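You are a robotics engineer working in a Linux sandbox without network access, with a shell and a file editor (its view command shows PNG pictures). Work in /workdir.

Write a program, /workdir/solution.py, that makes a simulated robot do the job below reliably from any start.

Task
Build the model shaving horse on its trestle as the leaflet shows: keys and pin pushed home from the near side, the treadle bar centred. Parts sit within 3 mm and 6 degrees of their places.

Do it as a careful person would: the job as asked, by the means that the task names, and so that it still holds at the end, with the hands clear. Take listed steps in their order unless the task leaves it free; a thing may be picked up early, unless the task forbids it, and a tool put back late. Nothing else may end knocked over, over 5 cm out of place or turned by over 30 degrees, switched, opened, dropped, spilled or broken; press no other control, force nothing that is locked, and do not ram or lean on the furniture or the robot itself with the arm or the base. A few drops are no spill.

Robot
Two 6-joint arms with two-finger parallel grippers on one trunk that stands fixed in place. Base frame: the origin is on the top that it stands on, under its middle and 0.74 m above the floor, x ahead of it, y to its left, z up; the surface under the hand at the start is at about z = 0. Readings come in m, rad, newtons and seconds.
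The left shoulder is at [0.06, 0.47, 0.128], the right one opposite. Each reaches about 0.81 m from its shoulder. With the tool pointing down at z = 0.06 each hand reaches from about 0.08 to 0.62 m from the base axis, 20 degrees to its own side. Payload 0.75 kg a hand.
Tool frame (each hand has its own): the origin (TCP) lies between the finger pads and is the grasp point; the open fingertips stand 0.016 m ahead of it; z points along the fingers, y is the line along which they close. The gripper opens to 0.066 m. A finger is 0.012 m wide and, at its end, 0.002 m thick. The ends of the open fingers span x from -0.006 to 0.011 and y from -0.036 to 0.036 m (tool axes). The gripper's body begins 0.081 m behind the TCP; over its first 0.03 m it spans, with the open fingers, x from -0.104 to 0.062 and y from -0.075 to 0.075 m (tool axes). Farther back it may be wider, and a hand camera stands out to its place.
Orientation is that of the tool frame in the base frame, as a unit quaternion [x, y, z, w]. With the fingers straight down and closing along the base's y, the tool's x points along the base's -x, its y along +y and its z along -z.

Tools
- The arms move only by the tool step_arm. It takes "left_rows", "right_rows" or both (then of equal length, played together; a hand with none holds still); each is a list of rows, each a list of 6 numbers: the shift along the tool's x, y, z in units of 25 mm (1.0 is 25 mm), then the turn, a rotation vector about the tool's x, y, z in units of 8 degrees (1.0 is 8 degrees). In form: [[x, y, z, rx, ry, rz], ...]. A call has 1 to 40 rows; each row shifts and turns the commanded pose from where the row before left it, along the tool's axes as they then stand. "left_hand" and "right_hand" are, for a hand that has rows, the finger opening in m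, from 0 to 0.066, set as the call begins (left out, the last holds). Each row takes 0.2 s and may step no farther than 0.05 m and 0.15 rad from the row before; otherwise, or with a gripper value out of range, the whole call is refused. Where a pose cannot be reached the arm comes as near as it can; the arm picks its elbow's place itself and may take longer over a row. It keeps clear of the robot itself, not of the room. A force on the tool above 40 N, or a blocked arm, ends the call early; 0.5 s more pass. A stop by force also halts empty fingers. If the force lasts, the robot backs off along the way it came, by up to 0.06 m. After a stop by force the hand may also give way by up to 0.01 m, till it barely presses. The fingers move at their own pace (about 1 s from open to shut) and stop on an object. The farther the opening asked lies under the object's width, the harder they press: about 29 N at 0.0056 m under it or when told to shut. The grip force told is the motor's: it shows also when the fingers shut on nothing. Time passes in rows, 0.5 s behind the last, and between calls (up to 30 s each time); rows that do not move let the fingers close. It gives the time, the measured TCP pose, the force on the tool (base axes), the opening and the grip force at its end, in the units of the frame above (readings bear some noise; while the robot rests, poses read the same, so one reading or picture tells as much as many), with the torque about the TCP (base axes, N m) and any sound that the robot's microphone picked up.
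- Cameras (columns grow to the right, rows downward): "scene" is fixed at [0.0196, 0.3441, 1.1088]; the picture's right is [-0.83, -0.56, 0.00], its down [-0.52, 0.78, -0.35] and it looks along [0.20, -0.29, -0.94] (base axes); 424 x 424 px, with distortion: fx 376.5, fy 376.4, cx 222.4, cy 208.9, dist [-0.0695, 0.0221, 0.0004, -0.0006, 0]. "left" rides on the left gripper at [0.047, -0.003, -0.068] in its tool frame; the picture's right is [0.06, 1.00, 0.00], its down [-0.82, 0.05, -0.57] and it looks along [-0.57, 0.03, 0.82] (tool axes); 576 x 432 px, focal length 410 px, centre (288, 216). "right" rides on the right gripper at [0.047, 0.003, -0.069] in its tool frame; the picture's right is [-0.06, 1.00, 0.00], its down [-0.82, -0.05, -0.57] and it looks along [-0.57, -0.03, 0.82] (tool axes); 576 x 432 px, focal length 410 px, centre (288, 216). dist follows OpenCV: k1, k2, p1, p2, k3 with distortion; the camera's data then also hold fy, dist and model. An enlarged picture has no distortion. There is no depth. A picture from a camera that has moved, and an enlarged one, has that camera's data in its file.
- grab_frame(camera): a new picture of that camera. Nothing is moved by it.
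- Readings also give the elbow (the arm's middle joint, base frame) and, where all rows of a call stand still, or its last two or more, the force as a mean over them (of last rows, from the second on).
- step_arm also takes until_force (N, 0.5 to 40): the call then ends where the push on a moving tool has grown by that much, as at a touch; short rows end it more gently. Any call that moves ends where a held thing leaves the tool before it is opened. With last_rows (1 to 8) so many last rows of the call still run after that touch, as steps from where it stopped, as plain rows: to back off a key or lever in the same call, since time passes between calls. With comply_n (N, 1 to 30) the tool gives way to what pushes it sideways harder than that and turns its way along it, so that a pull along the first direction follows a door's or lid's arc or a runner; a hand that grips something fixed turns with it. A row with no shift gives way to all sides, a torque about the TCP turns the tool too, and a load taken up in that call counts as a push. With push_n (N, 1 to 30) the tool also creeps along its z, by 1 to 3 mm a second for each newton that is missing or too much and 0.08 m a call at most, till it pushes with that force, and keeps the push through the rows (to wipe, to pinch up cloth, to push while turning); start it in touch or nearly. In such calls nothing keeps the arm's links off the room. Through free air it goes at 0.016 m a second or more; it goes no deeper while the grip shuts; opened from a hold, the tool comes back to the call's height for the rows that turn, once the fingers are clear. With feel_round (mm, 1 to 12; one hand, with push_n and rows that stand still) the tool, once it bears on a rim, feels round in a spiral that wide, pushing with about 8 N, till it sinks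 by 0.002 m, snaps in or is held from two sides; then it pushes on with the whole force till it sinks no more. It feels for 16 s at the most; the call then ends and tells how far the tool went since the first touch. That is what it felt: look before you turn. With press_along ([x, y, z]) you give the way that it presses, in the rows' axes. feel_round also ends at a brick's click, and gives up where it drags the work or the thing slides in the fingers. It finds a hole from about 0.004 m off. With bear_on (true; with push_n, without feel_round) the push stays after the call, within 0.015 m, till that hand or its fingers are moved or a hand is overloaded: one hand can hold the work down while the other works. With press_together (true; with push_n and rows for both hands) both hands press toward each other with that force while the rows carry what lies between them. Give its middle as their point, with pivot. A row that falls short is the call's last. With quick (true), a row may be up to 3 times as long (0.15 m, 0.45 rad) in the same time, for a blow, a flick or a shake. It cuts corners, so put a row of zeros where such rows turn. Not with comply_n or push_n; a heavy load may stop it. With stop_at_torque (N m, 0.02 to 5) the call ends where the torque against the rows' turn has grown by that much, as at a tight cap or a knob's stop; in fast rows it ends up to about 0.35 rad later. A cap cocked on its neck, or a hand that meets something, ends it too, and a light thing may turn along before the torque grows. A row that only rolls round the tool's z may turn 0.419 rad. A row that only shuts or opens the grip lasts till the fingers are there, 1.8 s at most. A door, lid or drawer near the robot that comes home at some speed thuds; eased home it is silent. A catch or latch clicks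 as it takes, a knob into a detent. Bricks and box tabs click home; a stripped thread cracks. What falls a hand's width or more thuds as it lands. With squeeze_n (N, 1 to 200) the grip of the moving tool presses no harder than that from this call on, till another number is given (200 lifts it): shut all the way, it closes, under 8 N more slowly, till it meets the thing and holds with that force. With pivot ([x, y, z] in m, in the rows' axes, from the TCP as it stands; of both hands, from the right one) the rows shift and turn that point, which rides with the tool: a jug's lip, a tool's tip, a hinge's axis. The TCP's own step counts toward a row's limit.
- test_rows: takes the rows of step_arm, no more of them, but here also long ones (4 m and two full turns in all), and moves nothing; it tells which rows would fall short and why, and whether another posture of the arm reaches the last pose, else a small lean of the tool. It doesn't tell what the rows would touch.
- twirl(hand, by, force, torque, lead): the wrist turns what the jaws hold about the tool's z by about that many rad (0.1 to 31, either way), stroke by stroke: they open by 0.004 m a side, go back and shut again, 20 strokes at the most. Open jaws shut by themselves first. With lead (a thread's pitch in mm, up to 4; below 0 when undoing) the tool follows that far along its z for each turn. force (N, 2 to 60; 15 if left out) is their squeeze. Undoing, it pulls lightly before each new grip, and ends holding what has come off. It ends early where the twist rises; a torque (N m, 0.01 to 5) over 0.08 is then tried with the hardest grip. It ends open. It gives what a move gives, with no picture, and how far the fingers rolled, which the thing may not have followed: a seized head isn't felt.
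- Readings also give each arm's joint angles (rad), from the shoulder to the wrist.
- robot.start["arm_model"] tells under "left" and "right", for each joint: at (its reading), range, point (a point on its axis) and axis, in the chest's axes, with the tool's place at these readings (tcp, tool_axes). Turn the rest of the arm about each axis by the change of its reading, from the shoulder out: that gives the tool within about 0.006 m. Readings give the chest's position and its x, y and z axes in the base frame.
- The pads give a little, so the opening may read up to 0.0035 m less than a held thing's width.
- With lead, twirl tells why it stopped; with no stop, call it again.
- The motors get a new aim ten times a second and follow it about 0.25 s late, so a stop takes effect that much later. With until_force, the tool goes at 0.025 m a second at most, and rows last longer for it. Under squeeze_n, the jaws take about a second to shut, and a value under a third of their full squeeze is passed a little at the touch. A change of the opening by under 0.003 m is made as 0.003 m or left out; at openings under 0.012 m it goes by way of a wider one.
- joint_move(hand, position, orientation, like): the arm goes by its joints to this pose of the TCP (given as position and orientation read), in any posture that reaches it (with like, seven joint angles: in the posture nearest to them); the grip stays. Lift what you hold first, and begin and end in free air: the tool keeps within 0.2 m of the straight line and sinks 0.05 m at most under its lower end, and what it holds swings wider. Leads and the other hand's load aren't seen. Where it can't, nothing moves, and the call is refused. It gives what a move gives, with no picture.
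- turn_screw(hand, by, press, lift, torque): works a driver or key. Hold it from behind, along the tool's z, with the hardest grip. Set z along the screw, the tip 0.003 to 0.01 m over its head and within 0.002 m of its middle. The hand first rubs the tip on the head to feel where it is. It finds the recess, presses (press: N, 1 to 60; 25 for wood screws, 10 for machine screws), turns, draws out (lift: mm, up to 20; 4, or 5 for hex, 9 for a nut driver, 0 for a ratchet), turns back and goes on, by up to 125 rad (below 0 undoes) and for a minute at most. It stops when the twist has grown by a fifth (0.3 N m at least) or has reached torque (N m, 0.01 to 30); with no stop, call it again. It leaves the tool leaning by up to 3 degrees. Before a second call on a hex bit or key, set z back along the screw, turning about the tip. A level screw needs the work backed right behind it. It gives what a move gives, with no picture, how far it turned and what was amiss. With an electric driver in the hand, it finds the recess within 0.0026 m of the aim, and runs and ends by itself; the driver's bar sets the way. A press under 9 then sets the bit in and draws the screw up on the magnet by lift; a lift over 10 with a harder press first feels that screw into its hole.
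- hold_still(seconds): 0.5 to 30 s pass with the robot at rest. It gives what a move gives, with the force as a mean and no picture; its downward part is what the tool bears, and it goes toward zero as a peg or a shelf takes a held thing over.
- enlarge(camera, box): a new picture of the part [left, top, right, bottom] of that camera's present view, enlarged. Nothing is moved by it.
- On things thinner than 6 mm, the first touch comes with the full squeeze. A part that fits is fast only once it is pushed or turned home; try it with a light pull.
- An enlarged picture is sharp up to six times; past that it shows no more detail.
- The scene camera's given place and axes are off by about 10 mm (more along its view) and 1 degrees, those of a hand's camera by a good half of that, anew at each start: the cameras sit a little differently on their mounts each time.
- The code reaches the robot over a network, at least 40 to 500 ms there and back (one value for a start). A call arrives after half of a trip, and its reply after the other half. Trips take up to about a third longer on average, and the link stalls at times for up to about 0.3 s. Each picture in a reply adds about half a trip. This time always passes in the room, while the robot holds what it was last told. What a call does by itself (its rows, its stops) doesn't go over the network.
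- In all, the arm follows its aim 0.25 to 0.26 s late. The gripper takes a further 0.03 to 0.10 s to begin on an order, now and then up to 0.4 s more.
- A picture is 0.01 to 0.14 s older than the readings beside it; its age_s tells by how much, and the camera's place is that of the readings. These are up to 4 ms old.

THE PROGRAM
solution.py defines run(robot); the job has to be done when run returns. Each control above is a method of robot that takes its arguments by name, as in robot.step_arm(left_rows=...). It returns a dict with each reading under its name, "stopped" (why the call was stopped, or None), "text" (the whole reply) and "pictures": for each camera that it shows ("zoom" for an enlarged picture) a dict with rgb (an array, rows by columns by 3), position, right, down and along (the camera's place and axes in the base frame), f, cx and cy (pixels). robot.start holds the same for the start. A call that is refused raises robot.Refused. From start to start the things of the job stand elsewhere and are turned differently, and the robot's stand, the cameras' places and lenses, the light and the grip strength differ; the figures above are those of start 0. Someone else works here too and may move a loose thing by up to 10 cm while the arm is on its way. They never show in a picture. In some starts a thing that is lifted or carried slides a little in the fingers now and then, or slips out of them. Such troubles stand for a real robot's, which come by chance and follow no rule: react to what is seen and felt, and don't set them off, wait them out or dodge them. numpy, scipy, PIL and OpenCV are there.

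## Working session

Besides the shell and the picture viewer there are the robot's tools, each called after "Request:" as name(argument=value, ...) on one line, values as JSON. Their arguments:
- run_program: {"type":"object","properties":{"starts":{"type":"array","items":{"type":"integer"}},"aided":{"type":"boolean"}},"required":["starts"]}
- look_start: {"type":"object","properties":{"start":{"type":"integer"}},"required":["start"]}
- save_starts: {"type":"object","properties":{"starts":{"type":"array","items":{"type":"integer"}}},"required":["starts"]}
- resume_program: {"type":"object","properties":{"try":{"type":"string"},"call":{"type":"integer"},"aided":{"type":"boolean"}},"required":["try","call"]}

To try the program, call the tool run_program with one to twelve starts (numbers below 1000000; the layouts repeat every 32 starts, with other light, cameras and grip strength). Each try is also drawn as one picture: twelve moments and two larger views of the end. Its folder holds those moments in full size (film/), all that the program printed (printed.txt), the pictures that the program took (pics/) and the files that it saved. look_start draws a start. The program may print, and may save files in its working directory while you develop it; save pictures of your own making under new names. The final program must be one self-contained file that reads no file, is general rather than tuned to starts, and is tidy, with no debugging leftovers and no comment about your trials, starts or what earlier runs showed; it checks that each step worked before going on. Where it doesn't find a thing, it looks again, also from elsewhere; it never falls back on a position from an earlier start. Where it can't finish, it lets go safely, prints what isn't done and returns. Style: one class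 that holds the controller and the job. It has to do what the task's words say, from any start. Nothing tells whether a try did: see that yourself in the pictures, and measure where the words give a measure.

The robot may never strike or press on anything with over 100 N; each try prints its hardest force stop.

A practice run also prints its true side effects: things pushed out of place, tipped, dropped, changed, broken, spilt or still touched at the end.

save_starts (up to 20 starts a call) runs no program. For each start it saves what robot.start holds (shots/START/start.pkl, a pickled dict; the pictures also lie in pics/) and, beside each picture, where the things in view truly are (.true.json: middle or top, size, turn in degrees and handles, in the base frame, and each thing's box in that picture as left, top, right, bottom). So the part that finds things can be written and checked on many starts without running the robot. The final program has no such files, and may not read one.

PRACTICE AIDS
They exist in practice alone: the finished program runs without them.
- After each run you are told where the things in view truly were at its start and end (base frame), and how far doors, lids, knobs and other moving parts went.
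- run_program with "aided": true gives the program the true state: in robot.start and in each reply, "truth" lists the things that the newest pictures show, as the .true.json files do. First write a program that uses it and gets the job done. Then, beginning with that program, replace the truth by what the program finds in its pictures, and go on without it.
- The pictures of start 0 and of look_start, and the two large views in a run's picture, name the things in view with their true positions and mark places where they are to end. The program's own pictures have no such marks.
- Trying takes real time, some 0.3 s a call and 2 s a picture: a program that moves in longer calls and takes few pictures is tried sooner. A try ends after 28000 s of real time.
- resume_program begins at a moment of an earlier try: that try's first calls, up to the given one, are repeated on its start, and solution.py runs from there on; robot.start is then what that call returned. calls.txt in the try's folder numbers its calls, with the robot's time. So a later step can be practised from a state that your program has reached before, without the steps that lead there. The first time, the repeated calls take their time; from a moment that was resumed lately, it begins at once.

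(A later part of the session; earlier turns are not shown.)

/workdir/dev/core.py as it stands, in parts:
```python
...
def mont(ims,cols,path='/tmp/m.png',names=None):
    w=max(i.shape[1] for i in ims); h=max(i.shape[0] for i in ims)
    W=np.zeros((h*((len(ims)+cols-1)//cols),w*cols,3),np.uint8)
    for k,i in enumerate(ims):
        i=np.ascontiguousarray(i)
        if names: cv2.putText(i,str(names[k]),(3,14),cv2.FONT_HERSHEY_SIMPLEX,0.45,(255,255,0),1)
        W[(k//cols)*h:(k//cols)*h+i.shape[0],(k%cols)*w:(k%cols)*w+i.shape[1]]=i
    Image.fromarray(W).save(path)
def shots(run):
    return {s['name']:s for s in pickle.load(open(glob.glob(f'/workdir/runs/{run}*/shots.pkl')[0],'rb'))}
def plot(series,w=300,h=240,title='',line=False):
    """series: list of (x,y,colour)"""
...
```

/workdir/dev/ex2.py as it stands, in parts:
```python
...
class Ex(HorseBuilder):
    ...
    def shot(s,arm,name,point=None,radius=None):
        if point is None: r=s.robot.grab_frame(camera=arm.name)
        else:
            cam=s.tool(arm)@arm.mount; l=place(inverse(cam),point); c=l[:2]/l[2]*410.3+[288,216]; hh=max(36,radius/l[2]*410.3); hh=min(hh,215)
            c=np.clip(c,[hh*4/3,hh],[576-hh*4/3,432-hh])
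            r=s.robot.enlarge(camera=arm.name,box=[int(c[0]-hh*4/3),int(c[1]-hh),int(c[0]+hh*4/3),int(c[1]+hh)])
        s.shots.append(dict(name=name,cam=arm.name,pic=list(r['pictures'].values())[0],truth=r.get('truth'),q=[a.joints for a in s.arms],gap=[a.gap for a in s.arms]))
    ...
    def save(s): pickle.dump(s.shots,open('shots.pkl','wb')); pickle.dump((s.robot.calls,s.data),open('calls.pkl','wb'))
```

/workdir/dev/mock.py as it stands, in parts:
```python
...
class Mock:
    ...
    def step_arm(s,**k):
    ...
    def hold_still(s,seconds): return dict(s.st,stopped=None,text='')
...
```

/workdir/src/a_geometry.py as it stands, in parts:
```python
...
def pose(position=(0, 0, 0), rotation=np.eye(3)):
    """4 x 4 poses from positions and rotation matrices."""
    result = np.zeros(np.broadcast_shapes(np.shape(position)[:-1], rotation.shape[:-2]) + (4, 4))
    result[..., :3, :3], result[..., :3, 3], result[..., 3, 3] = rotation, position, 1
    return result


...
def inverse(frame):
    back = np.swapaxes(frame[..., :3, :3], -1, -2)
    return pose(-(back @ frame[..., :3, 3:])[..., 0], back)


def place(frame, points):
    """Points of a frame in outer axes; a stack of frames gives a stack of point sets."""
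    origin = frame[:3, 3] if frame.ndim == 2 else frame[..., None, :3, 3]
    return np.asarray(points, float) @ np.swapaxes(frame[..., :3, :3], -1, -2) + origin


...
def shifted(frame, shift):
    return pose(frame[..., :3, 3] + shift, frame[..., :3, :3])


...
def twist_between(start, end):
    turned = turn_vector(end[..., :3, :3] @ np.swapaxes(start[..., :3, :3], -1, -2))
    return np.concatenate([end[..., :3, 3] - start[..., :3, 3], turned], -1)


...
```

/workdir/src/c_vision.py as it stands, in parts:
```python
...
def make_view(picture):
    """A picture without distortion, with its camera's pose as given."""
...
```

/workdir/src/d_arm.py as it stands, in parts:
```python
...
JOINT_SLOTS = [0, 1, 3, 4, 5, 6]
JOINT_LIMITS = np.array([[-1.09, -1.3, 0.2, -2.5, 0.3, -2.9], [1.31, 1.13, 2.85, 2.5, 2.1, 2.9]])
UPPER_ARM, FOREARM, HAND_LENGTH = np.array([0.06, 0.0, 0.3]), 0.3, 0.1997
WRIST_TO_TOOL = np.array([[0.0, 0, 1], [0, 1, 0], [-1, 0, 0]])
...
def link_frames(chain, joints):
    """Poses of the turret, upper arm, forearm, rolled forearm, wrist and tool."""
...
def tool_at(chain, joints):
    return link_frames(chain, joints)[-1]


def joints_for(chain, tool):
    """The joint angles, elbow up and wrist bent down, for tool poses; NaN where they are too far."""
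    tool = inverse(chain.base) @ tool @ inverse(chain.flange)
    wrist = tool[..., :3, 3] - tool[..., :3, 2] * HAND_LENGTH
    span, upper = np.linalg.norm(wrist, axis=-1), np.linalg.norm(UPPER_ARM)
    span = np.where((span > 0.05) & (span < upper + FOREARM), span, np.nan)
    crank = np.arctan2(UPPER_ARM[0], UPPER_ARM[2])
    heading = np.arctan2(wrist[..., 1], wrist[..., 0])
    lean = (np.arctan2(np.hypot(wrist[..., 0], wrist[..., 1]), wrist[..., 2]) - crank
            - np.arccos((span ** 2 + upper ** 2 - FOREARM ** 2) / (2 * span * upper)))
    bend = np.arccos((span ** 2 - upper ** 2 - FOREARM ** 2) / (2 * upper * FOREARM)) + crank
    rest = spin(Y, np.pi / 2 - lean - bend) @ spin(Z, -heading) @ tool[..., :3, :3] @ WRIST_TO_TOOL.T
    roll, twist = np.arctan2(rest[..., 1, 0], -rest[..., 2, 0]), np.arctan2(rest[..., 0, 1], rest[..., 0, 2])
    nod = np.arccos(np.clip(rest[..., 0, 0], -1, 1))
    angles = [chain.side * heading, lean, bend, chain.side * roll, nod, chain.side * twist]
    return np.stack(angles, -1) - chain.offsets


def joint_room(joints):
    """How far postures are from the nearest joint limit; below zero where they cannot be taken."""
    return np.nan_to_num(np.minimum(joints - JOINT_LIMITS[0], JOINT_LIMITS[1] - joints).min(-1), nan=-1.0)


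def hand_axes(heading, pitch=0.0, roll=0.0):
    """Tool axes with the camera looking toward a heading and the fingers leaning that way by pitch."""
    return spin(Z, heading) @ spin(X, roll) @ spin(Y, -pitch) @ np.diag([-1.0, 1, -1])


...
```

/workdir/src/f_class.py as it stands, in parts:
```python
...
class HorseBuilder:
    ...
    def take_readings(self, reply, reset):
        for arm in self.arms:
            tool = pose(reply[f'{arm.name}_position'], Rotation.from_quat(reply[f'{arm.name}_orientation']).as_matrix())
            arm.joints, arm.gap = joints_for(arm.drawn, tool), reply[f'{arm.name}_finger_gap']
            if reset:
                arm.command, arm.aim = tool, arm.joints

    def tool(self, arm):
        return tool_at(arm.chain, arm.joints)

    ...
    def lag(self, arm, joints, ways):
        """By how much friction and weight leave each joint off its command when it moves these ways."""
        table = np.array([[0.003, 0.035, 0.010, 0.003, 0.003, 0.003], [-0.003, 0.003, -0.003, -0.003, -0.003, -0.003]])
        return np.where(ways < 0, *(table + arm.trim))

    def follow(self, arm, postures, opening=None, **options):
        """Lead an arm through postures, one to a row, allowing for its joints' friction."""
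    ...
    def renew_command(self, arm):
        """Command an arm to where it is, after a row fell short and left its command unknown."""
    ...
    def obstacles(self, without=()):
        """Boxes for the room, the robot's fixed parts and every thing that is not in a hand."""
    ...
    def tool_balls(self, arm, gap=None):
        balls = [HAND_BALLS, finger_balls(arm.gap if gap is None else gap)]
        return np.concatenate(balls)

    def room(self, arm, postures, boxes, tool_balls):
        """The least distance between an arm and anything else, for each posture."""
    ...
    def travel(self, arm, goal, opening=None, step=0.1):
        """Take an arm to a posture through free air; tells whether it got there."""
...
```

```bash
cd /workdir && python3 - <<'E'
import re
p='src/d_arm.py'; s=open(p).read()
s=s.replace("JOINT_LIMITS = np.array([[-1.09, -1.3, 0.2, -2.5, 0.3, -2.9], [1.31, 1.13, 2.85, 2.5, 2.1, 2.9]])","JOINT_LIMITS = np.array([[-1.06, -1.0, 0.42, -2.5, 0.3, -2.9], [1.28, 1.13, 2.4, 2.5, 2.1, 2.9]])")
s=s.replace("np.array([0.06, 0.0, 0.3]), 0.3, 0.1997","np.array([0.05955, 0.0, 0.3]), 0.3, 0.19974")
s=s.replace('''def joints_for(chain, tool):''','''def tool_rates(chain, joints):
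    """The tool's twist for a unit turn of each joint, as columns."""
    return twist_between(tool_at(chain, joints), tool_at(chain, joints + 1e-5 * np.eye(6))).T / 1e-5


def joints_for(chain, tool):''')
open(p,'w').write(s)
p='src/f_class.py'; s=open(p).read()
s=s.replace('''            arm.joints, arm.gap = joints_for(arm.drawn, tool), reply[f'{arm.name}_finger_gap']
''','''            joints = np.array(reply[f'{arm.name}_joint angles'])[JOINT_SLOTS]
            rates, miss = tool_rates(arm.drawn, joints)[:3], tool[:3, 3] - tool_at(arm.drawn, joints)[:3, 3]
            arm.joints = joints + rates.T @ np.linalg.solve(rates @ rates.T + 0.04 * np.eye(3), miss)
            arm.gap = reply[f'{arm.name}_finger_gap']
''')
s=s.replace('''        table = np.array([[0.003, 0.035, 0.010, 0.003, 0.003, 0.003], [-0.003, 0.003, -0.003, -0.003, -0.003, -0.003]])
''','''        reach = np.linalg.norm(place(inverse(arm.drawn.base) @ tool_at(arm.drawn, joints), -0.08 * Z)[:2])
        table = np.array([[0.003, 0.008 + 0.08 * reach, 0.010, 0.003, 0.003, 0.003], [-0.003, -0.007 + 0.03 * reach, -0.005, -0.003, -0.003, -0.003]])
''')
open(p,'w').write(s)
E
cat > solution.py <<'E'
import sys; sys.path.insert(0,'/workdir/dev')
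from ex2 import *
def run(robot):
    e=Ex(robot); L,R=e.arms
    def rec(kind,a,q): e.data.append((kind,a.name,q,a.way.copy(),a.joints,joints_for(a.drawn,a.command),len(e.robot.calls)))
    def settle(a,q,n):
        for i in range(n):
            miss=a.joints-q
            big=np.abs(miss)>0.0008
            a.trim[(a.way>0).astype(int),np.arange(6)]+=np.where(big,miss,0)
            a.aim=np.where(big,a.joints,q)
            e.follow(a,[q]); rec(f'set{i}',a,q)
    try:
        for a in e.arms: e.renew_command(a); e.p(e.robot.calls[-1][2]['text'][:300])
        park=[joints_for(a.chain,pose([0.33,-a.side*0.36,0.33],hand_axes(a.side*20*DEG))) for a in e.arms]
        for a,q in zip(e.arms,park): e.p(e.travel(a,q))
        rng=np.random.default_rng(1)
        for a in (L,R):
            for k in range(16):
                while True:
                    F=pose([rng.uniform(.15,.5),-a.side*rng.uniform(-0.05,0.4),rng.uniform(.12,.3)],hand_axes(rng.uniform(-2,2),rng.uniform(-.4,.7)))
                    q=joints_for(a.chain,F)
                    if joint_room(q)>0.06 and e.room(a,q,e.obstacles(),e.tool_balls(a))>0.05: break
                a.trim[:]=0
                if not e.travel(a,q,step=0.12): continue
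                rec('far',a,q)
                if k<2:
                    for i in range(2):
                        e.shot(a,f'{a.name}{k}{i}'); e.take_readings(e.robot.hold_still(seconds=0.5),False); rec('pic',a,q)
                settle(a,q,4)
                for rep in range(2):
                    way=[joints_for(a.chain,shifted(F,-Z*MM*(d+rep*8))) for d in (2,4,6,8)]
                    e.follow(a,way); rec(f'down{rep}',a,way[-1])
                e.take_readings(e.robot.hold_still(seconds=3),False); rec('hold',a,way[-1])
            e.travel(a,park[a is R])
    finally: e.save()
E
```

```text
(no output)
```

Request:
run_program(starts=[9,3], aided=true)

```text
start 9: the program ran to its end; ended at 524 s after 278 calls; force stops 0; side effects: none; picture: runs/014_start9/film.png
truly, at the start (base frame, m): model trestle middle [0.327, 0.025, 0.064], turned -81.0 degrees; cherry riser middle [0.629, 0.429, 0.045], turned -128.0 degrees; cherry riser middle [0.539, 0.449, 0.045], turned -151.0 degrees; slotted bridge middle [0.312, 0.423, 0.01], turned -94.0 degrees; maple lever middle [0.454, 0.3, 0.105], turned -81.0 degrees; walnut horse head middle [0.513, 0.114, 0.011], turned 147.0 degrees; brass pivot pin middle [0.358, -0.251, 0.016], turned -92.0 degrees; walnut treadle bar middle [0.359, -0.294, 0.016], turned -92.0 degrees; tapered walnut key middle [0.216, -0.321, 0.005], turned -149.0 degrees; tapered walnut key middle [0.389, -0.426, 0.005], turned -164.0 degrees; tapered walnut key middle [0.243, -0.397, 0.005], turned 56.0 degrees; cherry seat board middle [0.477, -0.322, 0.007], turned 168.0 degrees; green leather seat pad middle [0.153, 0.305, 0.008], turned 5.0 degrees; pin rest middle [0.358, -0.336, 0.007], turned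 -92.0 degrees; slotted block middle [0.445, 0.359, 0.012], turned -81.0 degrees; leaflet middle [0.641, -0.179, 0.133], turned -87.0 degrees
truly, at the end (base frame, m): model trestle middle [0.327, 0.025, 0.064], turned -81.0 degrees; cherry riser middle [0.629, 0.429, 0.045], turned -128.0 degrees; cherry riser middle [0.539, 0.449, 0.045], turned -151.0 degrees; slotted bridge middle [0.312, 0.423, 0.01], turned -94.0 degrees; maple lever middle [0.454, 0.3, 0.105], turned -81.0 degrees; walnut horse head middle [0.513, 0.114, 0.011], turned 147.0 degrees; brass pivot pin middle [0.358, -0.251, 0.016], turned -92.0 degrees; walnut treadle bar middle [0.359, -0.294, 0.016], turned -92.0 degrees; tapered walnut key middle [0.216, -0.321, 0.005], turned -149.0 degrees; tapered walnut key middle [0.389, -0.426, 0.005], turned -164.0 degrees; tapered walnut key middle [0.243, -0.397, 0.005], turned 56.0 degrees; cherry seat board middle [0.477, -0.322, 0.007], turned 168.0 degrees; green leather seat pad middle [0.153, 0.305, 0.008], turned 5.0 degrees; pin rest middle [0.358, -0.336, 0.007], turned -92.0 degrees; slotted block middle [0.445, 0.359, 0.012], turned -81.0 degrees; leaflet middle [0.641, -0.179, 0.133], turned -87.0 degrees
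truly, parts that move: tan card box inner wall turns from 90 (shut) to 0 (open) degrees: -0 at the start, -0 to -0 on the way, -0 at the end

start 3: the program ran to its end; ended at 482 s after 278 calls; force stops 0; side effects: none; picture: runs/014_start3/film.png
truly, at the start (base frame, m): model trestle middle [0.342, 0.025, 0.064], turned -84.0 degrees; cherry riser middle [0.474, 0.131, 0.045], turned 76.0 degrees; cherry riser middle [0.615, 0.489, 0.045], turned -120.0 degrees; slotted bridge middle [0.362, 0.381, 0.01], turned -96.0 degrees; walnut horse head middle [0.466, -0.236, 0.011], turned 19.0 degrees; brass pivot pin middle [0.346, -0.236, 0.016], turned -91.0 degrees; walnut treadle bar middle [0.348, -0.278, 0.016], turned -91.0 degrees; tapered walnut key middle [0.347, -0.32, 0.017], turned -91.0 degrees; tapered walnut key middle [0.187, -0.346, 0.005], turned 54.0 degrees; tapered walnut key middle [0.455, -0.497, 0.005], turned 89.0 degrees; cherry seat board middle [0.454, -0.371, 0.007], turned -137.0 degrees; green leather seat pad middle [0.232, 0.323, 0.008], turned -16.0 degrees; pin rest middle [0.347, -0.32, 0.007], turned -91.0 degrees; leaflet middle [0.637, -0.144, 0.133], turned -91.0 degrees; slotted block middle [0.447, 0.37, 0.012], turned -90.0 degrees
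truly, at the end (base frame, m): model trestle middle [0.342, 0.025, 0.064], turned -84.0 degrees; cherry riser middle [0.474, 0.131, 0.045], turned 76.0 degrees; cherry riser middle [0.615, 0.489, 0.045], turned -120.0 degrees; slotted bridge middle [0.362, 0.381, 0.01], turned -96.0 degrees; maple lever middle [0.447, 0.31, 0.105], turned -90.0 degrees; walnut horse head middle [0.466, -0.236, 0.011], turned 19.0 degrees; brass pivot pin middle [0.346, -0.236, 0.016], turned -91.0 degrees; walnut treadle bar middle [0.348, -0.278, 0.016], turned -91.0 degrees; tapered walnut key middle [0.347, -0.32, 0.017], turned -91.0 degrees; tapered walnut key middle [0.187, -0.346, 0.005], turned 54.0 degrees; tapered walnut key middle [0.455, -0.497, 0.005], turned 89.0 degrees; cherry seat board middle [0.454, -0.371, 0.007], turned -137.0 degrees; green leather seat pad middle [0.232, 0.323, 0.008], turned -16.0 degrees; pin rest middle [0.347, -0.32, 0.007], turned -91.0 degrees; slotted block middle [0.447, 0.37, 0.012], turned -90.0 degrees; paint carton middle [0.319, -0.655, 0.01], turned -86.0 degrees
truly, parts that move: tan card box inner wall turns from 90 (shut) to 0 (open) degrees: -0 at the start, -0 to -0 on the way, -0 at the end; tan card box wall top turns from 90 (shut) to 0 (open) degrees: -0 at the start, -0 to -0 on the way, -0 at the end
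```

```bash
cd /workdir/dev && cat > /tmp/a.py <<'E'
import sys; sys.path.insert(0,'/workdir/dev')
from core import *
np.set_printoptions(precision=2,suppress=True,linewidth=220)
D=[]
for r in('014_start9','014_start3'):
    calls,data=pickle.load(open(f'/workdir/runs/{r}/calls.pkl','rb'))
    D+=[(r,)+d for d in data]
    print(open(f'/workdir/runs/{r}/log.txt').read()[-300:].replace('\n','|'))
def ch(h): s=-1 if h=='left' else 1; return Record(side=s,base=pose((0.06,-s*0.47,0.128)),offsets=np.zeros(6),flange=np.eye(4))
for k in('far','set0','set1','set2','set3','down0','down1','hold'):
    X_=[d for d in D if d[1]==k]
    E=np.array([d[5]-d[3] for d in X_])*1000
    T=np.array([twist_between(tool_at(ch(d[2]),d[3]),tool_at(ch(d[2]),d[5])) for d in X_])*1000
    print(k,'joint rms',np.sqrt((E**2).mean(0)),'twist mean',T.mean(0)[:3],'rms',np.sqrt((T**2).mean(0)),'lat90',np.percentile(np.hypot(T[:,0],T[:,1]),90).round(2))
for d in D[:24]: print(d[1],d[4].astype(int),(d[5]-d[3])*1000,'lag',(d[5]-d[6])*1000)
ims=[]
for j in range(6):
    ser=[]
    for r,col in(('014_start9',0),('014_start3',1)):
        for h in HANDS:
          for w in(-1,1):
            X_=[d for d in D if d[0]==r and d[2]==h and d[1] in('far',) and d[4][j]==w]
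            x=[]
            for d in X_:
                c=ch(h); c.base=np.eye(4)
                F=link_frames(c,d[3]); t=place(F[5],-0.08*Z)
                x.append(np.hypot(*t[:2]) if j<2 else np.hypot(*t[:2])-np.hypot(*F[2][:2,3]) if j==2 else d[3][j])
            ser.append((x,[(d[5]-d[6])[j]*1000 for d in X_],[(255,0,0),(0,0,255),(255,160,0),(0,200,255)][col*2+(w>0)]))
    ims.append(plot(ser,500,300,f'j{j} lag'))
mont(ims,3)
S=shots('014_start9')
for n,s in S.items():
    a=ch(s['cam']); v=make_view(s['pic']); print(n,np.round(s['pic']['position'],5),np.round(s['pic']['along'],5).tolist(),twist_between(np.eye(4),inverse(tool_at(a,s['q'][s['cam']=='right']))@v.frame)*1000)
E
timeout 100 python3 /tmp/a.py
```

```text
left_position: [0.3287, 0.1304, 0.2412]|left_orientation: [0.0, 1.0, 0.006, -0.006]|left_force: [0.9, -1.3, 4.8]|left_torque: [-0.07, 0.02, -0.05]|left_finger_gap: 0.066|left_grip_force: 0.1|left_joint angles: [0.901, 0.278, 0.0, 1.157, 0.003, 1.724, 0.901]|left_elbow: [0.147, 0.3611, 0.3|True|True|
left_position: [0.3152, 0.1588, 0.2399]|left_orientation: [-0.001, 1.0, 0.008, -0.007]|left_force: [-0.2, -0.4, 1.8]|left_torque: [0.01, -0.04, 0.01]|left_finger_gap: 0.066|left_grip_force: 0.1|left_joint angles: [0.883, 0.164, 0.0, 1.323, 0.002, 1.676, 0.883]|left_elbow: [0.1279, 0.387, |True|True|
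far joint rms [3.66 5.47 6.92 3.64 4.51 4.98] twist mean [-0.65  0.59  0.17] rms [1.09 1.27 1.07 3.75 3.32 3.56] lat90 2.57
set0 joint rms [2.52 5.17 7.35 2.9  4.5  4.63] twist mean [-0.34  0.22  0.15] rms [0.98 0.99 1.03 3.89 3.14 4.52] lat90 2.03
set1 joint rms [2.16 3.31 4.7  2.81 3.5  3.28] twist mean [-0.01  0.03 -0.38] rms [0.67 0.61 1.11 3.1  3.53 3.02] lat90 1.34
set2 joint rms [2.22 3.59 5.04 2.94 3.81 3.34] twist mean [-0.16  0.11 -0.17] rms [0.75 0.96 1.22 4.52 3.99 3.35] lat90 1.99
set3 joint rms [1.89 2.46 3.2  2.73 3.43 3.42] twist mean [-0.09 -0.    0.14] rms [0.75 0.75 0.85 3.35 3.36 3.12] lat90 1.49
down0 joint rms [2.68 3.38 5.48 2.98 5.27 4.14] twist mean [-0.01  0.15  0.71] rms [0.88 0.77 1.25 3.02 3.81 4.07] lat90 1.75
down1 joint rms [3.09 3.57 6.3  3.07 5.32 4.43] twist mean [0.06 0.21 0.71] rms [0.89 0.83 1.28 2.88 3.71 4.11] lat90 1.94
hold joint rms [3.26 3.86 5.1  3.18 4.28 4.45] twist mean [-0.23  0.24  0.06] rms [0.96 0.95 1.39 3.25 4.19 4.16] lat90 2.04
far [-1 -1  1  1 -1  1] [ 2.23 -3.13  0.25 -0.84  2.22  1.29] lag [ 5.23 27.31 -4.75 -3.84  5.22 -1.71]
pic [-1 -1  1  1 -1  1] [ 1.24 -5.1   3.89 -0.18 -0.37  2.29] lag [ 4.24 25.34 -1.11 -3.18  2.63 -0.71]
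pic [-1 -1  1  1 -1  1] [ 0.99 -6.61  5.48 -0.34 -0.96  2.29] lag [ 3.99 23.82  0.48 -3.34  2.04 -0.71]
set0 [-1  1 -1  1  1 -1] [-1.36 -4.9   5.46  3.43 -0.78 -2.71] lag [ 2.62 -3.49 15.46  0.43 -3.78  0.29]
set1 [ 1  1 -1 -1  1  1] [-1.6   1.97 -0.84  3.24  0.75 -2.71] lag [-4.6  -1.52 14.62  6.24 -2.25 -3.43]
set2 [ 1 -1  1 -1  1  1] [ 2.77  1.72 -1.06 -3.5   2.77  1.29] lag [-1.83 25.54 -0.58  2.74 -0.23 -2.14]
set3 [-1 -1  1  1 -1 -1] [-3.92  0.33 -0.59 -0.3   2.69 -0.71] lag [-1.3  25.87 -1.17  0.12  4.73 -0.43]
down0 [-1  1  1  1 -1 -1] [-4.82 -0.27 -3.31  0.59  4.94  0.87] lag [-2.2  -1.78 -3.9   1.02  6.98  1.15]
down1 [-1  1  1  1 -1 -1] [-4.8  -0.6  -3.41  0.02  5.36  0.5 ] lag [-2.18 -2.11 -3.99  0.45  7.41  0.78]
hold [-1  1  1  1 -1 -1] [-4.66  1.16  0.11  0.1   3.22  0.5 ] lag [-2.04 -0.35 -0.47  0.53  5.26  0.78]
far [-1  1 -1  1  1 -1] [-1.37 -8.76 11.39 -1.96 -1.09 -7.15] lag [ 1.63 -2.33 21.39 -4.96 -4.09 -4.15]
pic [-1  1 -1  1  1 -1] [-2.89 -2.45  2.32  0.82  2.21 -7.15] lag [ 0.11  3.98 12.32 -2.18 -0.79 -4.15]
pic [-1  1 -1  1  1 -1] [-3.03 -1.98  0.8   0.74  2.34 -7.15] lag [-0.03  4.45 10.8  -2.26 -0.66 -4.15]
set0 [ 1  1 -1  1 -1  1] [-1.25  2.27 -1.85  1.06  1.96 -2.15] lag [-4.25  6.72  8.95 -1.94  4.96 -5.15]
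set1 [ 1 -1  1 -1 -1  1] [ 2.2   1.56 -0.7  -2.18 -4.55  0.85] lag [-2.05 45.38 -5.7   0.82  0.41 -4.3 ]
set2 [-1 -1  1  1  1 -1] [ 1.83 -1.87  0.64 -0.32 -2.85  0.85] lag [ 1.79 43.51 -4.36 -2.26 -3.51 -3.3 ]
set3 [-1  1  1  1  1 -1] [ 0.14 -1.92  3.08  2.8   4.53  2.85] lag [ 1.93  4.8  -1.92  0.86  1.02 -0.45]
down0 [-1  1  1  1 -1 -1] [-0.53  1.26 -1.75  2.37  8.86  2.53] lag [ 1.27  7.98 -6.75  0.43  9.27 -0.76]
down1 [-1  1  1  1 -1 -1] [-0.49 -0.    0.97  2.22  3.95  4.21] lag [ 1.3   6.71 -4.03  0.28  4.36  0.91]
hold [-1  1  1  1 -1 -1] [-0.62  0.64  3.8   2.13  3.26  2.21] lag [ 1.18  7.36 -1.2   0.19  3.66 -1.09]
far [ 1 -1  1  1 -1 -1] [ 5.83 -2.77 -0.81 -7.14  1.83  6.  ] lag [  2.83  34.51  -5.81 -10.14   4.83   9.  ]
set0 [-1  1  1  1 -1 -1] [ 2.58 -3.56  3.19  1.74 -0.77 -4.  ] lag [ 5.58  0.42 -2.62 -8.4   4.06  5.01]
set1 [-1  1 -1 -1 -1  1] [-2.85  1.06  3.65  0.09 -2.92  1.  ] lag [ 2.73  1.48 13.65  3.09  1.91 -2.  ]
set2 [ 1 -1 -1 -1  1 -1] [-3.12  0.52 -1.16 -5.06  4.45 -1.  ] lag [-0.29 35.03 12.49 -2.06  1.45  4.01]
left00 [0.34 0.34 0.22] [-0.1498, 0.5063, -0.8493] [  46.73   -3.61  -68.71 -490.2  -461.52 1457.45]
left01 [0.34 0.34 0.22] [-0.1503, 0.5062, -0.8492] [  46.97   -3.7   -68.94 -491.36 -462.3  1459.32]
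left10 [0.4  0.16 0.25] [0.1782, 0.4879, -0.8545] [  46.42   -5.24  -68.98 -490.32 -457.43 1459.27]
left11 [0.4  0.16 0.25] [0.1783, 0.4876, -0.8546] [  46.29   -3.72  -69.23 -490.72 -460.77 1459.6 ]
right00 [ 0.16 -0.13  0.21] [0.4525, 0.1516, -0.8788] [  48.85    2.67  -67.93 -469.32 -496.97 1576.64]
right01 [ 0.16 -0.13  0.21] [0.4518, 0.1503, -0.8794] [  48.58    2.3   -68.1  -468.68 -496.39 1576.16]
right10 [ 0.34 -0.28  0.22] [-0.3371, -0.8332, -0.4383] [  45.33    2.3   -68.03 -466.68 -500.39 1581.63]
right11 [ 0.34 -0.28  0.21] [-0.3378, -0.834, -0.4363] [  45.86    2.03  -67.77 -466.77 -500.35 1574.72]
```

View /tmp/m.png

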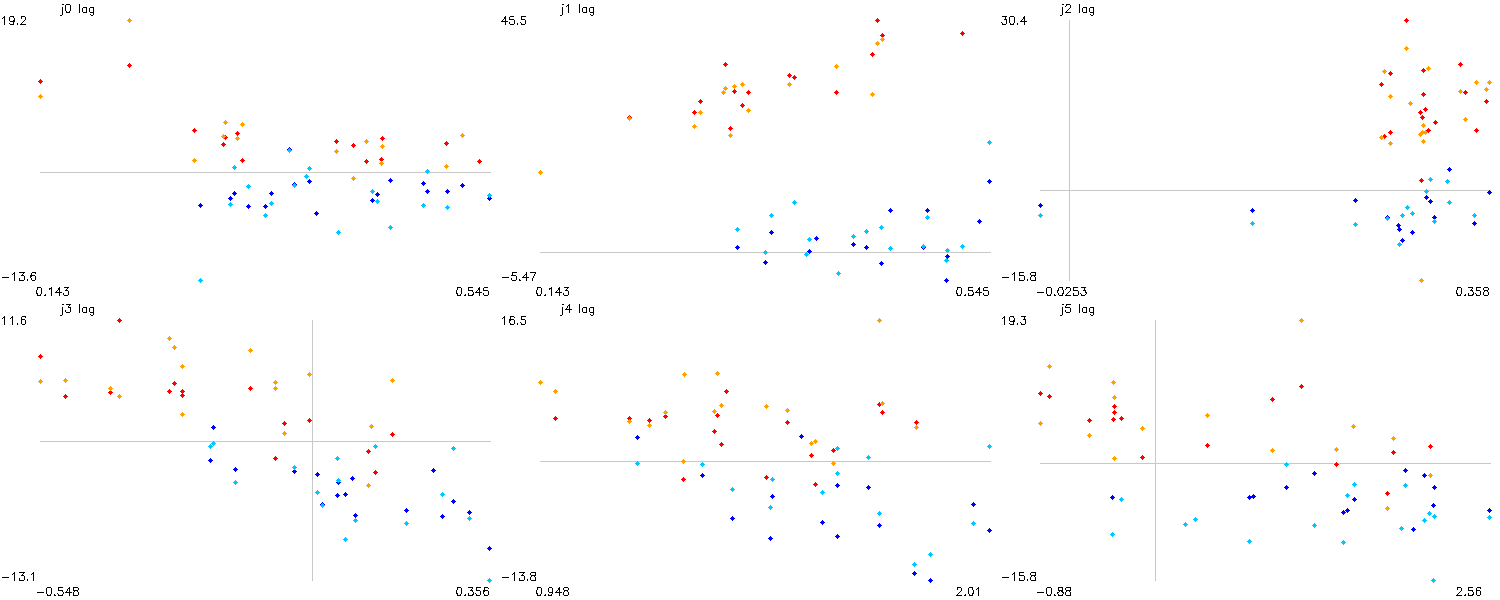

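```bash
cd /workdir && cat > solution.py <<'E'
import sys; sys.path.insert(0,'/workdir/dev')
from ex2 import *
def run(robot):
    e=Ex(robot); L,R=e.arms
    def rec(kind,a,q): e.data.append((kind,a.name,q,np.array(e.robot.calls[-1][2][a.name+'_joint angles'])[JOINT_SLOTS],a.joints,joints_for(a.drawn,a.command),len(e.robot.calls)))
    try:
        for a in e.arms: e.renew_command(a)
        park=[joints_for(a.chain,pose([0.33,-a.side*0.36,0.33],hand_axes(a.side*20*DEG))) for a in e.arms]
        for a,q in zip(e.arms,park): e.p(e.travel(a,q))
        a=L
        q=joints_for(a.chain,pose([0.33,0.13,0.2],hand_axes(0,0.2)))
        e.travel(a,q)
        e.lag=lambda arm,j,w: 0
        e.follow(a,[q]*5)
        amp=np.array([1,3,2,1,1,1])*0.001
        for k in list(range(0,20))+list(range(20,-10,-1))+list(range(-10,10)):
            e.follow(a,[q+k*amp]); rec('slow',a,q)
        k=10
        for d in (-4,)*8+(4,)*8+(-4,)*6:
            e.follow(a,[q+(k+d*f)*amp for f in(.25,.5,.75,1)]); k+=d; rec('ramp',a,q)
        for d in (4,)*6+(-4,)*8+(4,)*6:
            e.follow(a,[q+(k+d)*amp]); k+=d; rec('step',a,q)
    finally: e.save()
E
```

```text
(no output)
```

Request:
run_program(starts=[9], aided=true)

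```text
start 9: the program ran to its end; ended at 147 s after 118 calls; force stops 0; side effects: none; picture: runs/015_start9/film.png
truly, at the start (base frame, m): model trestle middle [0.327, 0.025, 0.064], turned -81.0 degrees; cherry riser middle [0.629, 0.429, 0.045], turned -128.0 degrees; cherry riser middle [0.539, 0.449, 0.045], turned -151.0 degrees; slotted bridge middle [0.312, 0.423, 0.01], turned -94.0 degrees; maple lever middle [0.454, 0.3, 0.105], turned -81.0 degrees; walnut horse head middle [0.513, 0.114, 0.011], turned 147.0 degrees; brass pivot pin middle [0.358, -0.251, 0.016], turned -92.0 degrees; walnut treadle bar middle [0.359, -0.294, 0.016], turned -92.0 degrees; tapered walnut key middle [0.216, -0.321, 0.005], turned -149.0 degrees; tapered walnut key middle [0.389, -0.426, 0.005], turned -164.0 degrees; tapered walnut key middle [0.243, -0.397, 0.005], turned 56.0 degrees; cherry seat board middle [0.477, -0.322, 0.007], turned 168.0 degrees; green leather seat pad middle [0.153, 0.305, 0.008], turned 5.0 degrees; pin rest middle [0.358, -0.336, 0.007], turned -92.0 degrees; slotted block middle [0.445, 0.359, 0.012], turned -81.0 degrees; leaflet middle [0.641, -0.179, 0.133], turned -87.0 degrees
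truly, at the end (base frame, m): model trestle middle [0.327, 0.025, 0.064], turned -81.0 degrees; cherry riser middle [0.629, 0.429, 0.045], turned -128.0 degrees; cherry riser middle [0.539, 0.449, 0.045], turned -151.0 degrees; slotted bridge middle [0.312, 0.423, 0.01], turned -94.0 degrees; maple lever middle [0.454, 0.3, 0.105], turned -81.0 degrees; walnut horse head middle [0.513, 0.114, 0.011], turned 147.0 degrees; brass pivot pin middle [0.358, -0.251, 0.016], turned -92.0 degrees; walnut treadle bar middle [0.359, -0.294, 0.016], turned -92.0 degrees; tapered walnut key middle [0.216, -0.321, 0.005], turned -149.0 degrees; tapered walnut key middle [0.389, -0.426, 0.005], turned -164.0 degrees; tapered walnut key middle [0.243, -0.397, 0.005], turned 56.0 degrees; cherry seat board middle [0.477, -0.322, 0.007], turned 168.0 degrees; green leather seat pad middle [0.153, 0.305, 0.008], turned 5.0 degrees; slotted block middle [0.445, 0.359, 0.012], turned -81.0 degrees; pin rest middle [0.358, -0.336, 0.007], turned -92.0 degrees; leaflet middle [0.641, -0.179, 0.133], turned -87.0 degrees
```

```bash
cd /workdir/dev && cat > /tmp/a.py <<'E'
import sys; sys.path.insert(0,'/workdir/dev')
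from core import *
calls,D=pickle.load(open(f'/workdir/runs/015_start9/calls.pkl','rb'))
ims=[]
for j in range(6):
    ser=[]
    for k,c in(('slow',(255,0,0)),('ramp',(0,0,255)),('step',(0,160,0))):
        X_=[d for d in D if d[0]==k]
        ser.append(([(d[5]-d[2])[j]*1000 for d in X_],[(d[4]-d[2])[j]*1000 for d in X_],c))
    ims.append(plot(ser,530,450,f'j{j}',line=True))
mont(ims,3)
E
timeout 100 python3 /tmp/a.py
```

```text
(no output)
```

View /tmp/m.png

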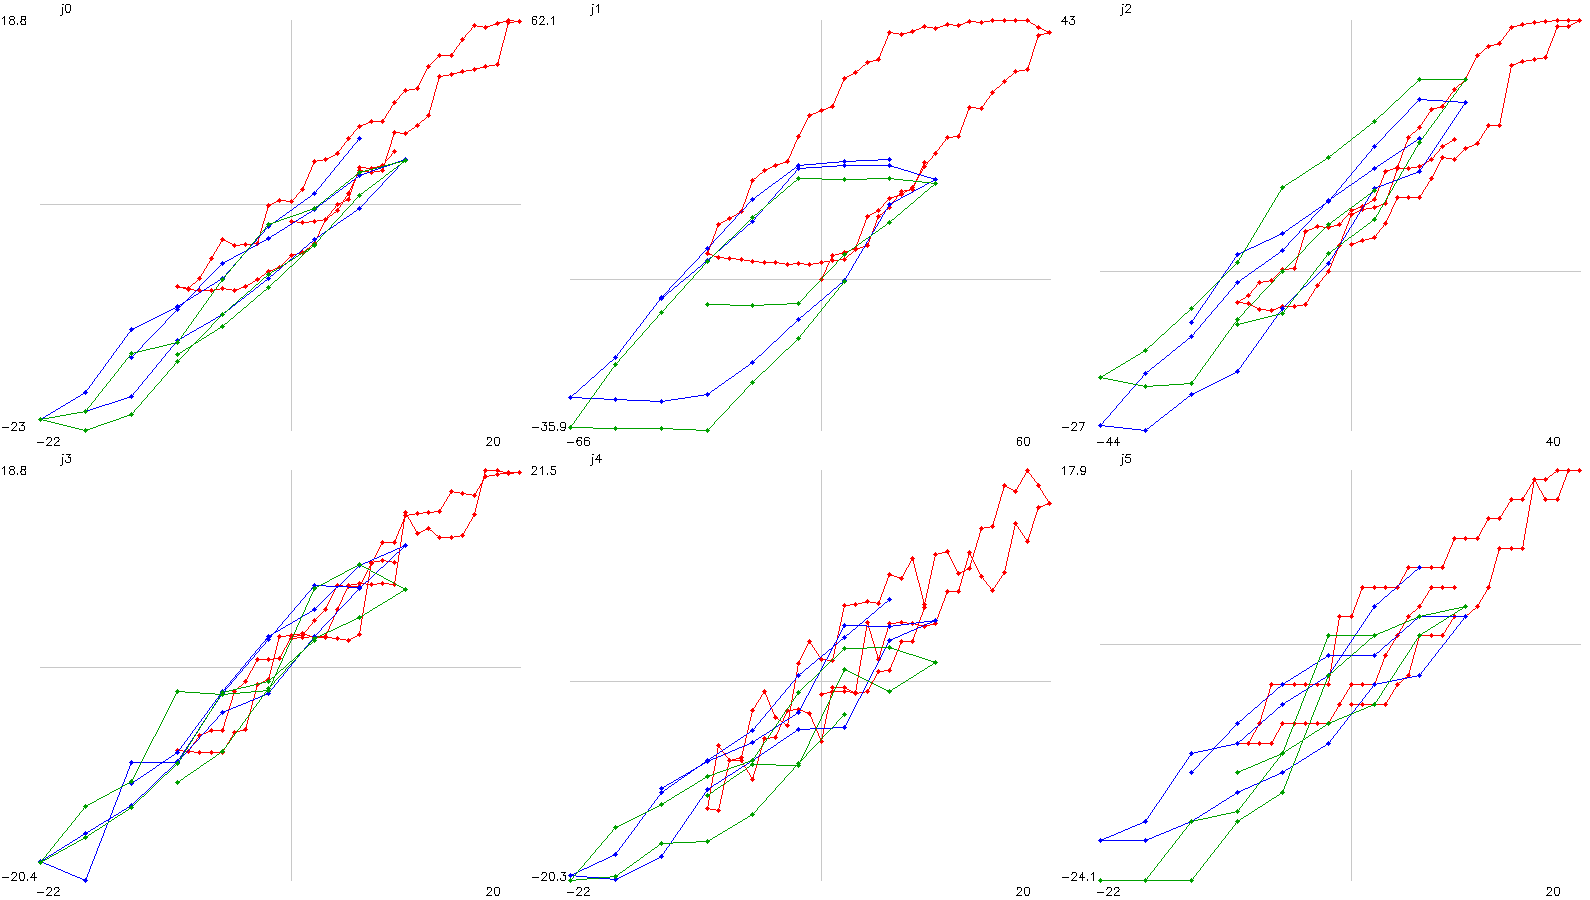

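```bash
cd /workdir && cat > solution.py <<'E'
import sys; sys.path.insert(0,'/workdir/dev')
from ex2 import *
def run(robot):
    e=Ex(robot); L,R=e.arms
    def rec(kind,a,q): e.data.append((kind,a.name,q,np.array(e.robot.calls[-1][2][a.name+'_joint angles'])[JOINT_SLOTS],a.joints,joints_for(a.drawn,a.command),len(e.robot.calls)))
    try:
        for a in e.arms: e.renew_command(a)
        park=[joints_for(a.chain,pose([0.33,-a.side*0.36,0.33],hand_axes(a.side*20*DEG))) for a in e.arms]
        for a,q in zip(e.arms,park): e.p(e.travel(a,q))
        a=L
        q=joints_for(a.chain,pose([0.33,0.13,0.22],hand_axes(0,0.0)))
        e.travel(a,q)
        def rows(kind,R,**k):
            for r in R: a.command=a.command@pose(np.array(r)*MM)
            e.take_readings(e.robot.step_arm(left_rows=[list(np.array(r)/25)+[0,0,0] for r in R],**k),False); rec(kind,a,q)
        for i in range(12): rows('zero',[[0,0,0]])
        for i in range(8): rows('zero5',[[0,0,0]]*5)
        for i in range(20): rows('down',[[0,0,0.3]])
        for i in range(20): rows('x',[[0.3,0,0]])
        for i in range(15): rows('x+still',[[0.3,0,0]]+[[0,0,0]]*4)
        for i in range(15): rows('xfine',[[0.05,0,0]]*6)
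        for i in range(15): rows('xuntil',[[0.3,0,0]],until_force=30)
    finally: e.save()
E
```

```text
(no output)
```

Request:
run_program(starts=[9], aided=true)

```text
start 9: the program ran to its end; ended at 157 s after 110 calls; force stops 0; side effects: none; picture: runs/016_start9/film.png
truly, at the start (base frame, m): model trestle middle [0.327, 0.025, 0.064], turned -81.0 degrees; cherry riser middle [0.629, 0.429, 0.045], turned -128.0 degrees; cherry riser middle [0.539, 0.449, 0.045], turned -151.0 degrees; slotted bridge middle [0.312, 0.423, 0.01], turned -94.0 degrees; maple lever middle [0.454, 0.3, 0.105], turned -81.0 degrees; walnut horse head middle [0.513, 0.114, 0.011], turned 147.0 degrees; brass pivot pin middle [0.358, -0.251, 0.016], turned -92.0 degrees; walnut treadle bar middle [0.359, -0.294, 0.016], turned -92.0 degrees; tapered walnut key middle [0.216, -0.321, 0.005], turned -149.0 degrees; tapered walnut key middle [0.389, -0.426, 0.005], turned -164.0 degrees; tapered walnut key middle [0.243, -0.397, 0.005], turned 56.0 degrees; cherry seat board middle [0.477, -0.322, 0.007], turned 168.0 degrees; green leather seat pad middle [0.153, 0.305, 0.008], turned 5.0 degrees; pin rest middle [0.358, -0.336, 0.007], turned -92.0 degrees; slotted block middle [0.445, 0.359, 0.012], turned -81.0 degrees; leaflet middle [0.641, -0.179, 0.133], turned -87.0 degrees
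truly, at the end (base frame, m): model trestle middle [0.327, 0.025, 0.064], turned -81.0 degrees; cherry riser middle [0.629, 0.429, 0.045], turned -128.0 degrees; cherry riser middle [0.539, 0.449, 0.045], turned -151.0 degrees; slotted bridge middle [0.312, 0.423, 0.01], turned -94.0 degrees; maple lever middle [0.454, 0.3, 0.105], turned -81.0 degrees; walnut horse head middle [0.513, 0.114, 0.011], turned 147.0 degrees; brass pivot pin middle [0.358, -0.251, 0.016], turned -92.0 degrees; walnut treadle bar middle [0.359, -0.294, 0.016], turned -92.0 degrees; tapered walnut key middle [0.216, -0.321, 0.005], turned -149.0 degrees; tapered walnut key middle [0.389, -0.426, 0.005], turned -164.0 degrees; tapered walnut key middle [0.243, -0.397, 0.005], turned 56.0 degrees; cherry seat board middle [0.477, -0.322, 0.007], turned 168.0 degrees; green leather seat pad middle [0.153, 0.305, 0.008], turned 5.0 degrees; slotted block middle [0.445, 0.359, 0.012], turned -81.0 degrees; pin rest middle [0.358, -0.336, 0.007], turned -92.0 degrees; leaflet middle [0.641, -0.179, 0.133], turned -87.0 degrees
```

```bash
cd /workdir/dev && cat > /tmp/a.py <<'E'
import sys; sys.path.insert(0,'/workdir/dev')
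from core import *
calls,D=pickle.load(open(f'/workdir/runs/016_start9/calls.pkl','rb'))
ch=Record(side=-1,base=pose((0.06,0.47,0.128)),offsets=np.zeros(6),flange=np.eye(4))
ims=[]; n=np.arange(len(D))
A=np.array([twist_between(tool_at(ch,D[0][4]),tool_at(ch,d[4])) for d in D])*1000
C=np.array([twist_between(tool_at(ch,D[0][5]),tool_at(ch,d[5])) for d in D])*1000
for j in range(6): ims.append(plot([(n,A[:,j],(255,0,0)),(n,C[:,j],(0,0,255))],530,260,f'tw{j}',line=True))
for j in range(6): ims.append(plot([(n,[(d[3]-D[0][3])[j]*1000 for d in D],(255,0,0)),(n,[(d[5]-D[0][5])[j]*1000 for d in D],(0,0,255))],530,260,f'j{j}',line=True))
mont(ims,3)
E
timeout 100 python3 /tmp/a.py
```

```text
(no output)
```

View /tmp/m.png

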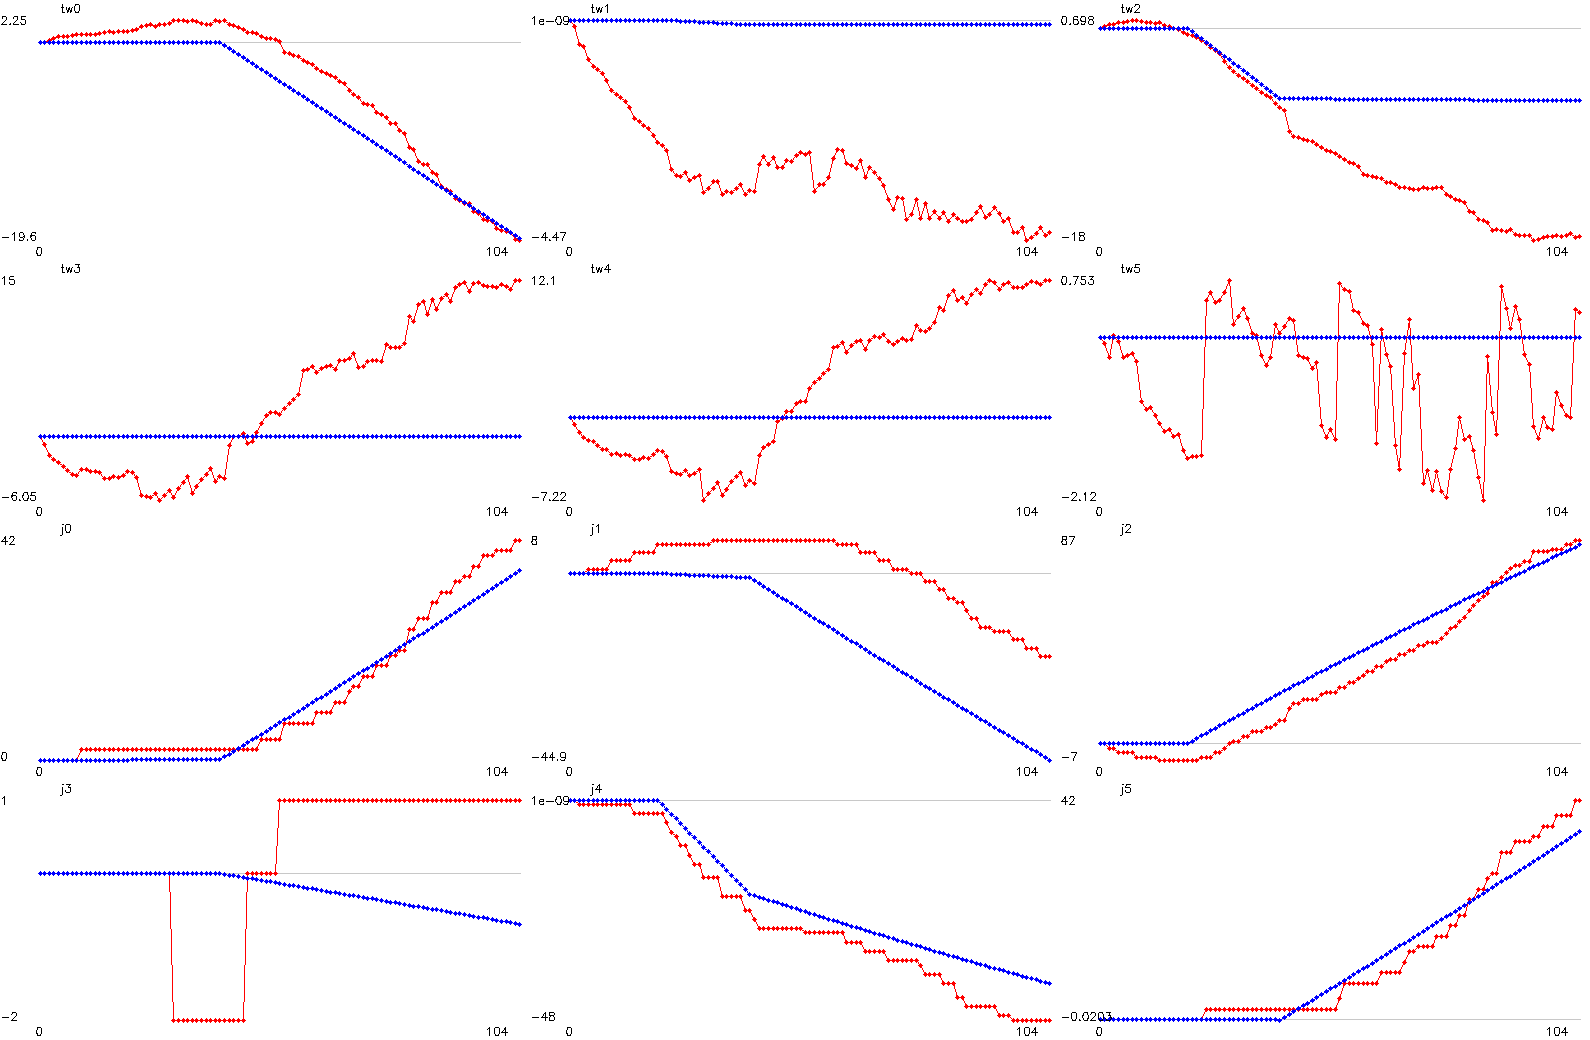

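```bash
cd /workdir/dev
cat > /tmp/a.py <<'E'
import sys; sys.path.insert(0,'/workdir/dev')
from core import *
ims=[];names=[]
for r in('006_start9','007_start9'):
    S=shots(r); print(list(S))
    for n in S:
        if any(n.startswith(k) for k in('head','seat','pad')):
            ims.append(cv2.resize(np.asarray(S[n]['pic']['rgb'])[::-1,::-1],(533,400),interpolation=cv2.INTER_AREA)); names.append(r[:3]+n)
mont(ims[-9:],3,names=names[-9:])
E
timeout 100 python3 /tmp/a.py
```

```text
['rest0', 'rest0z', 'rest1', 'rest1z', 'key0', 'key0z', 'key1', 'key1z', 'seat0', 'seat0z', 'seat1', 'seat1z', 'bridge0', 'bridge0z', 'bridge1', 'bridge1z', 'pad', 'padz', 'lever0', 'lever0z', 'lever1', 'lever1z', 'riser0', 'riser0z', 'riser1', 'riser1z', 'head0', 'head0z', 'tres0', 'tres0z']
['leaf', 'leafa', 'leafb', 'leafc', 'tresA', 'tresAz', 'tresB', 'tresBz', 'tresC', 'tresCz', 'key0', 'key0z', 'key1', 'key1z', 'pin', 'pinz', 'tresD', 'tresDz', 'pad0', 'pad0z', 'pad1', 'pad1z', 'riser0', 'riser0z']
```

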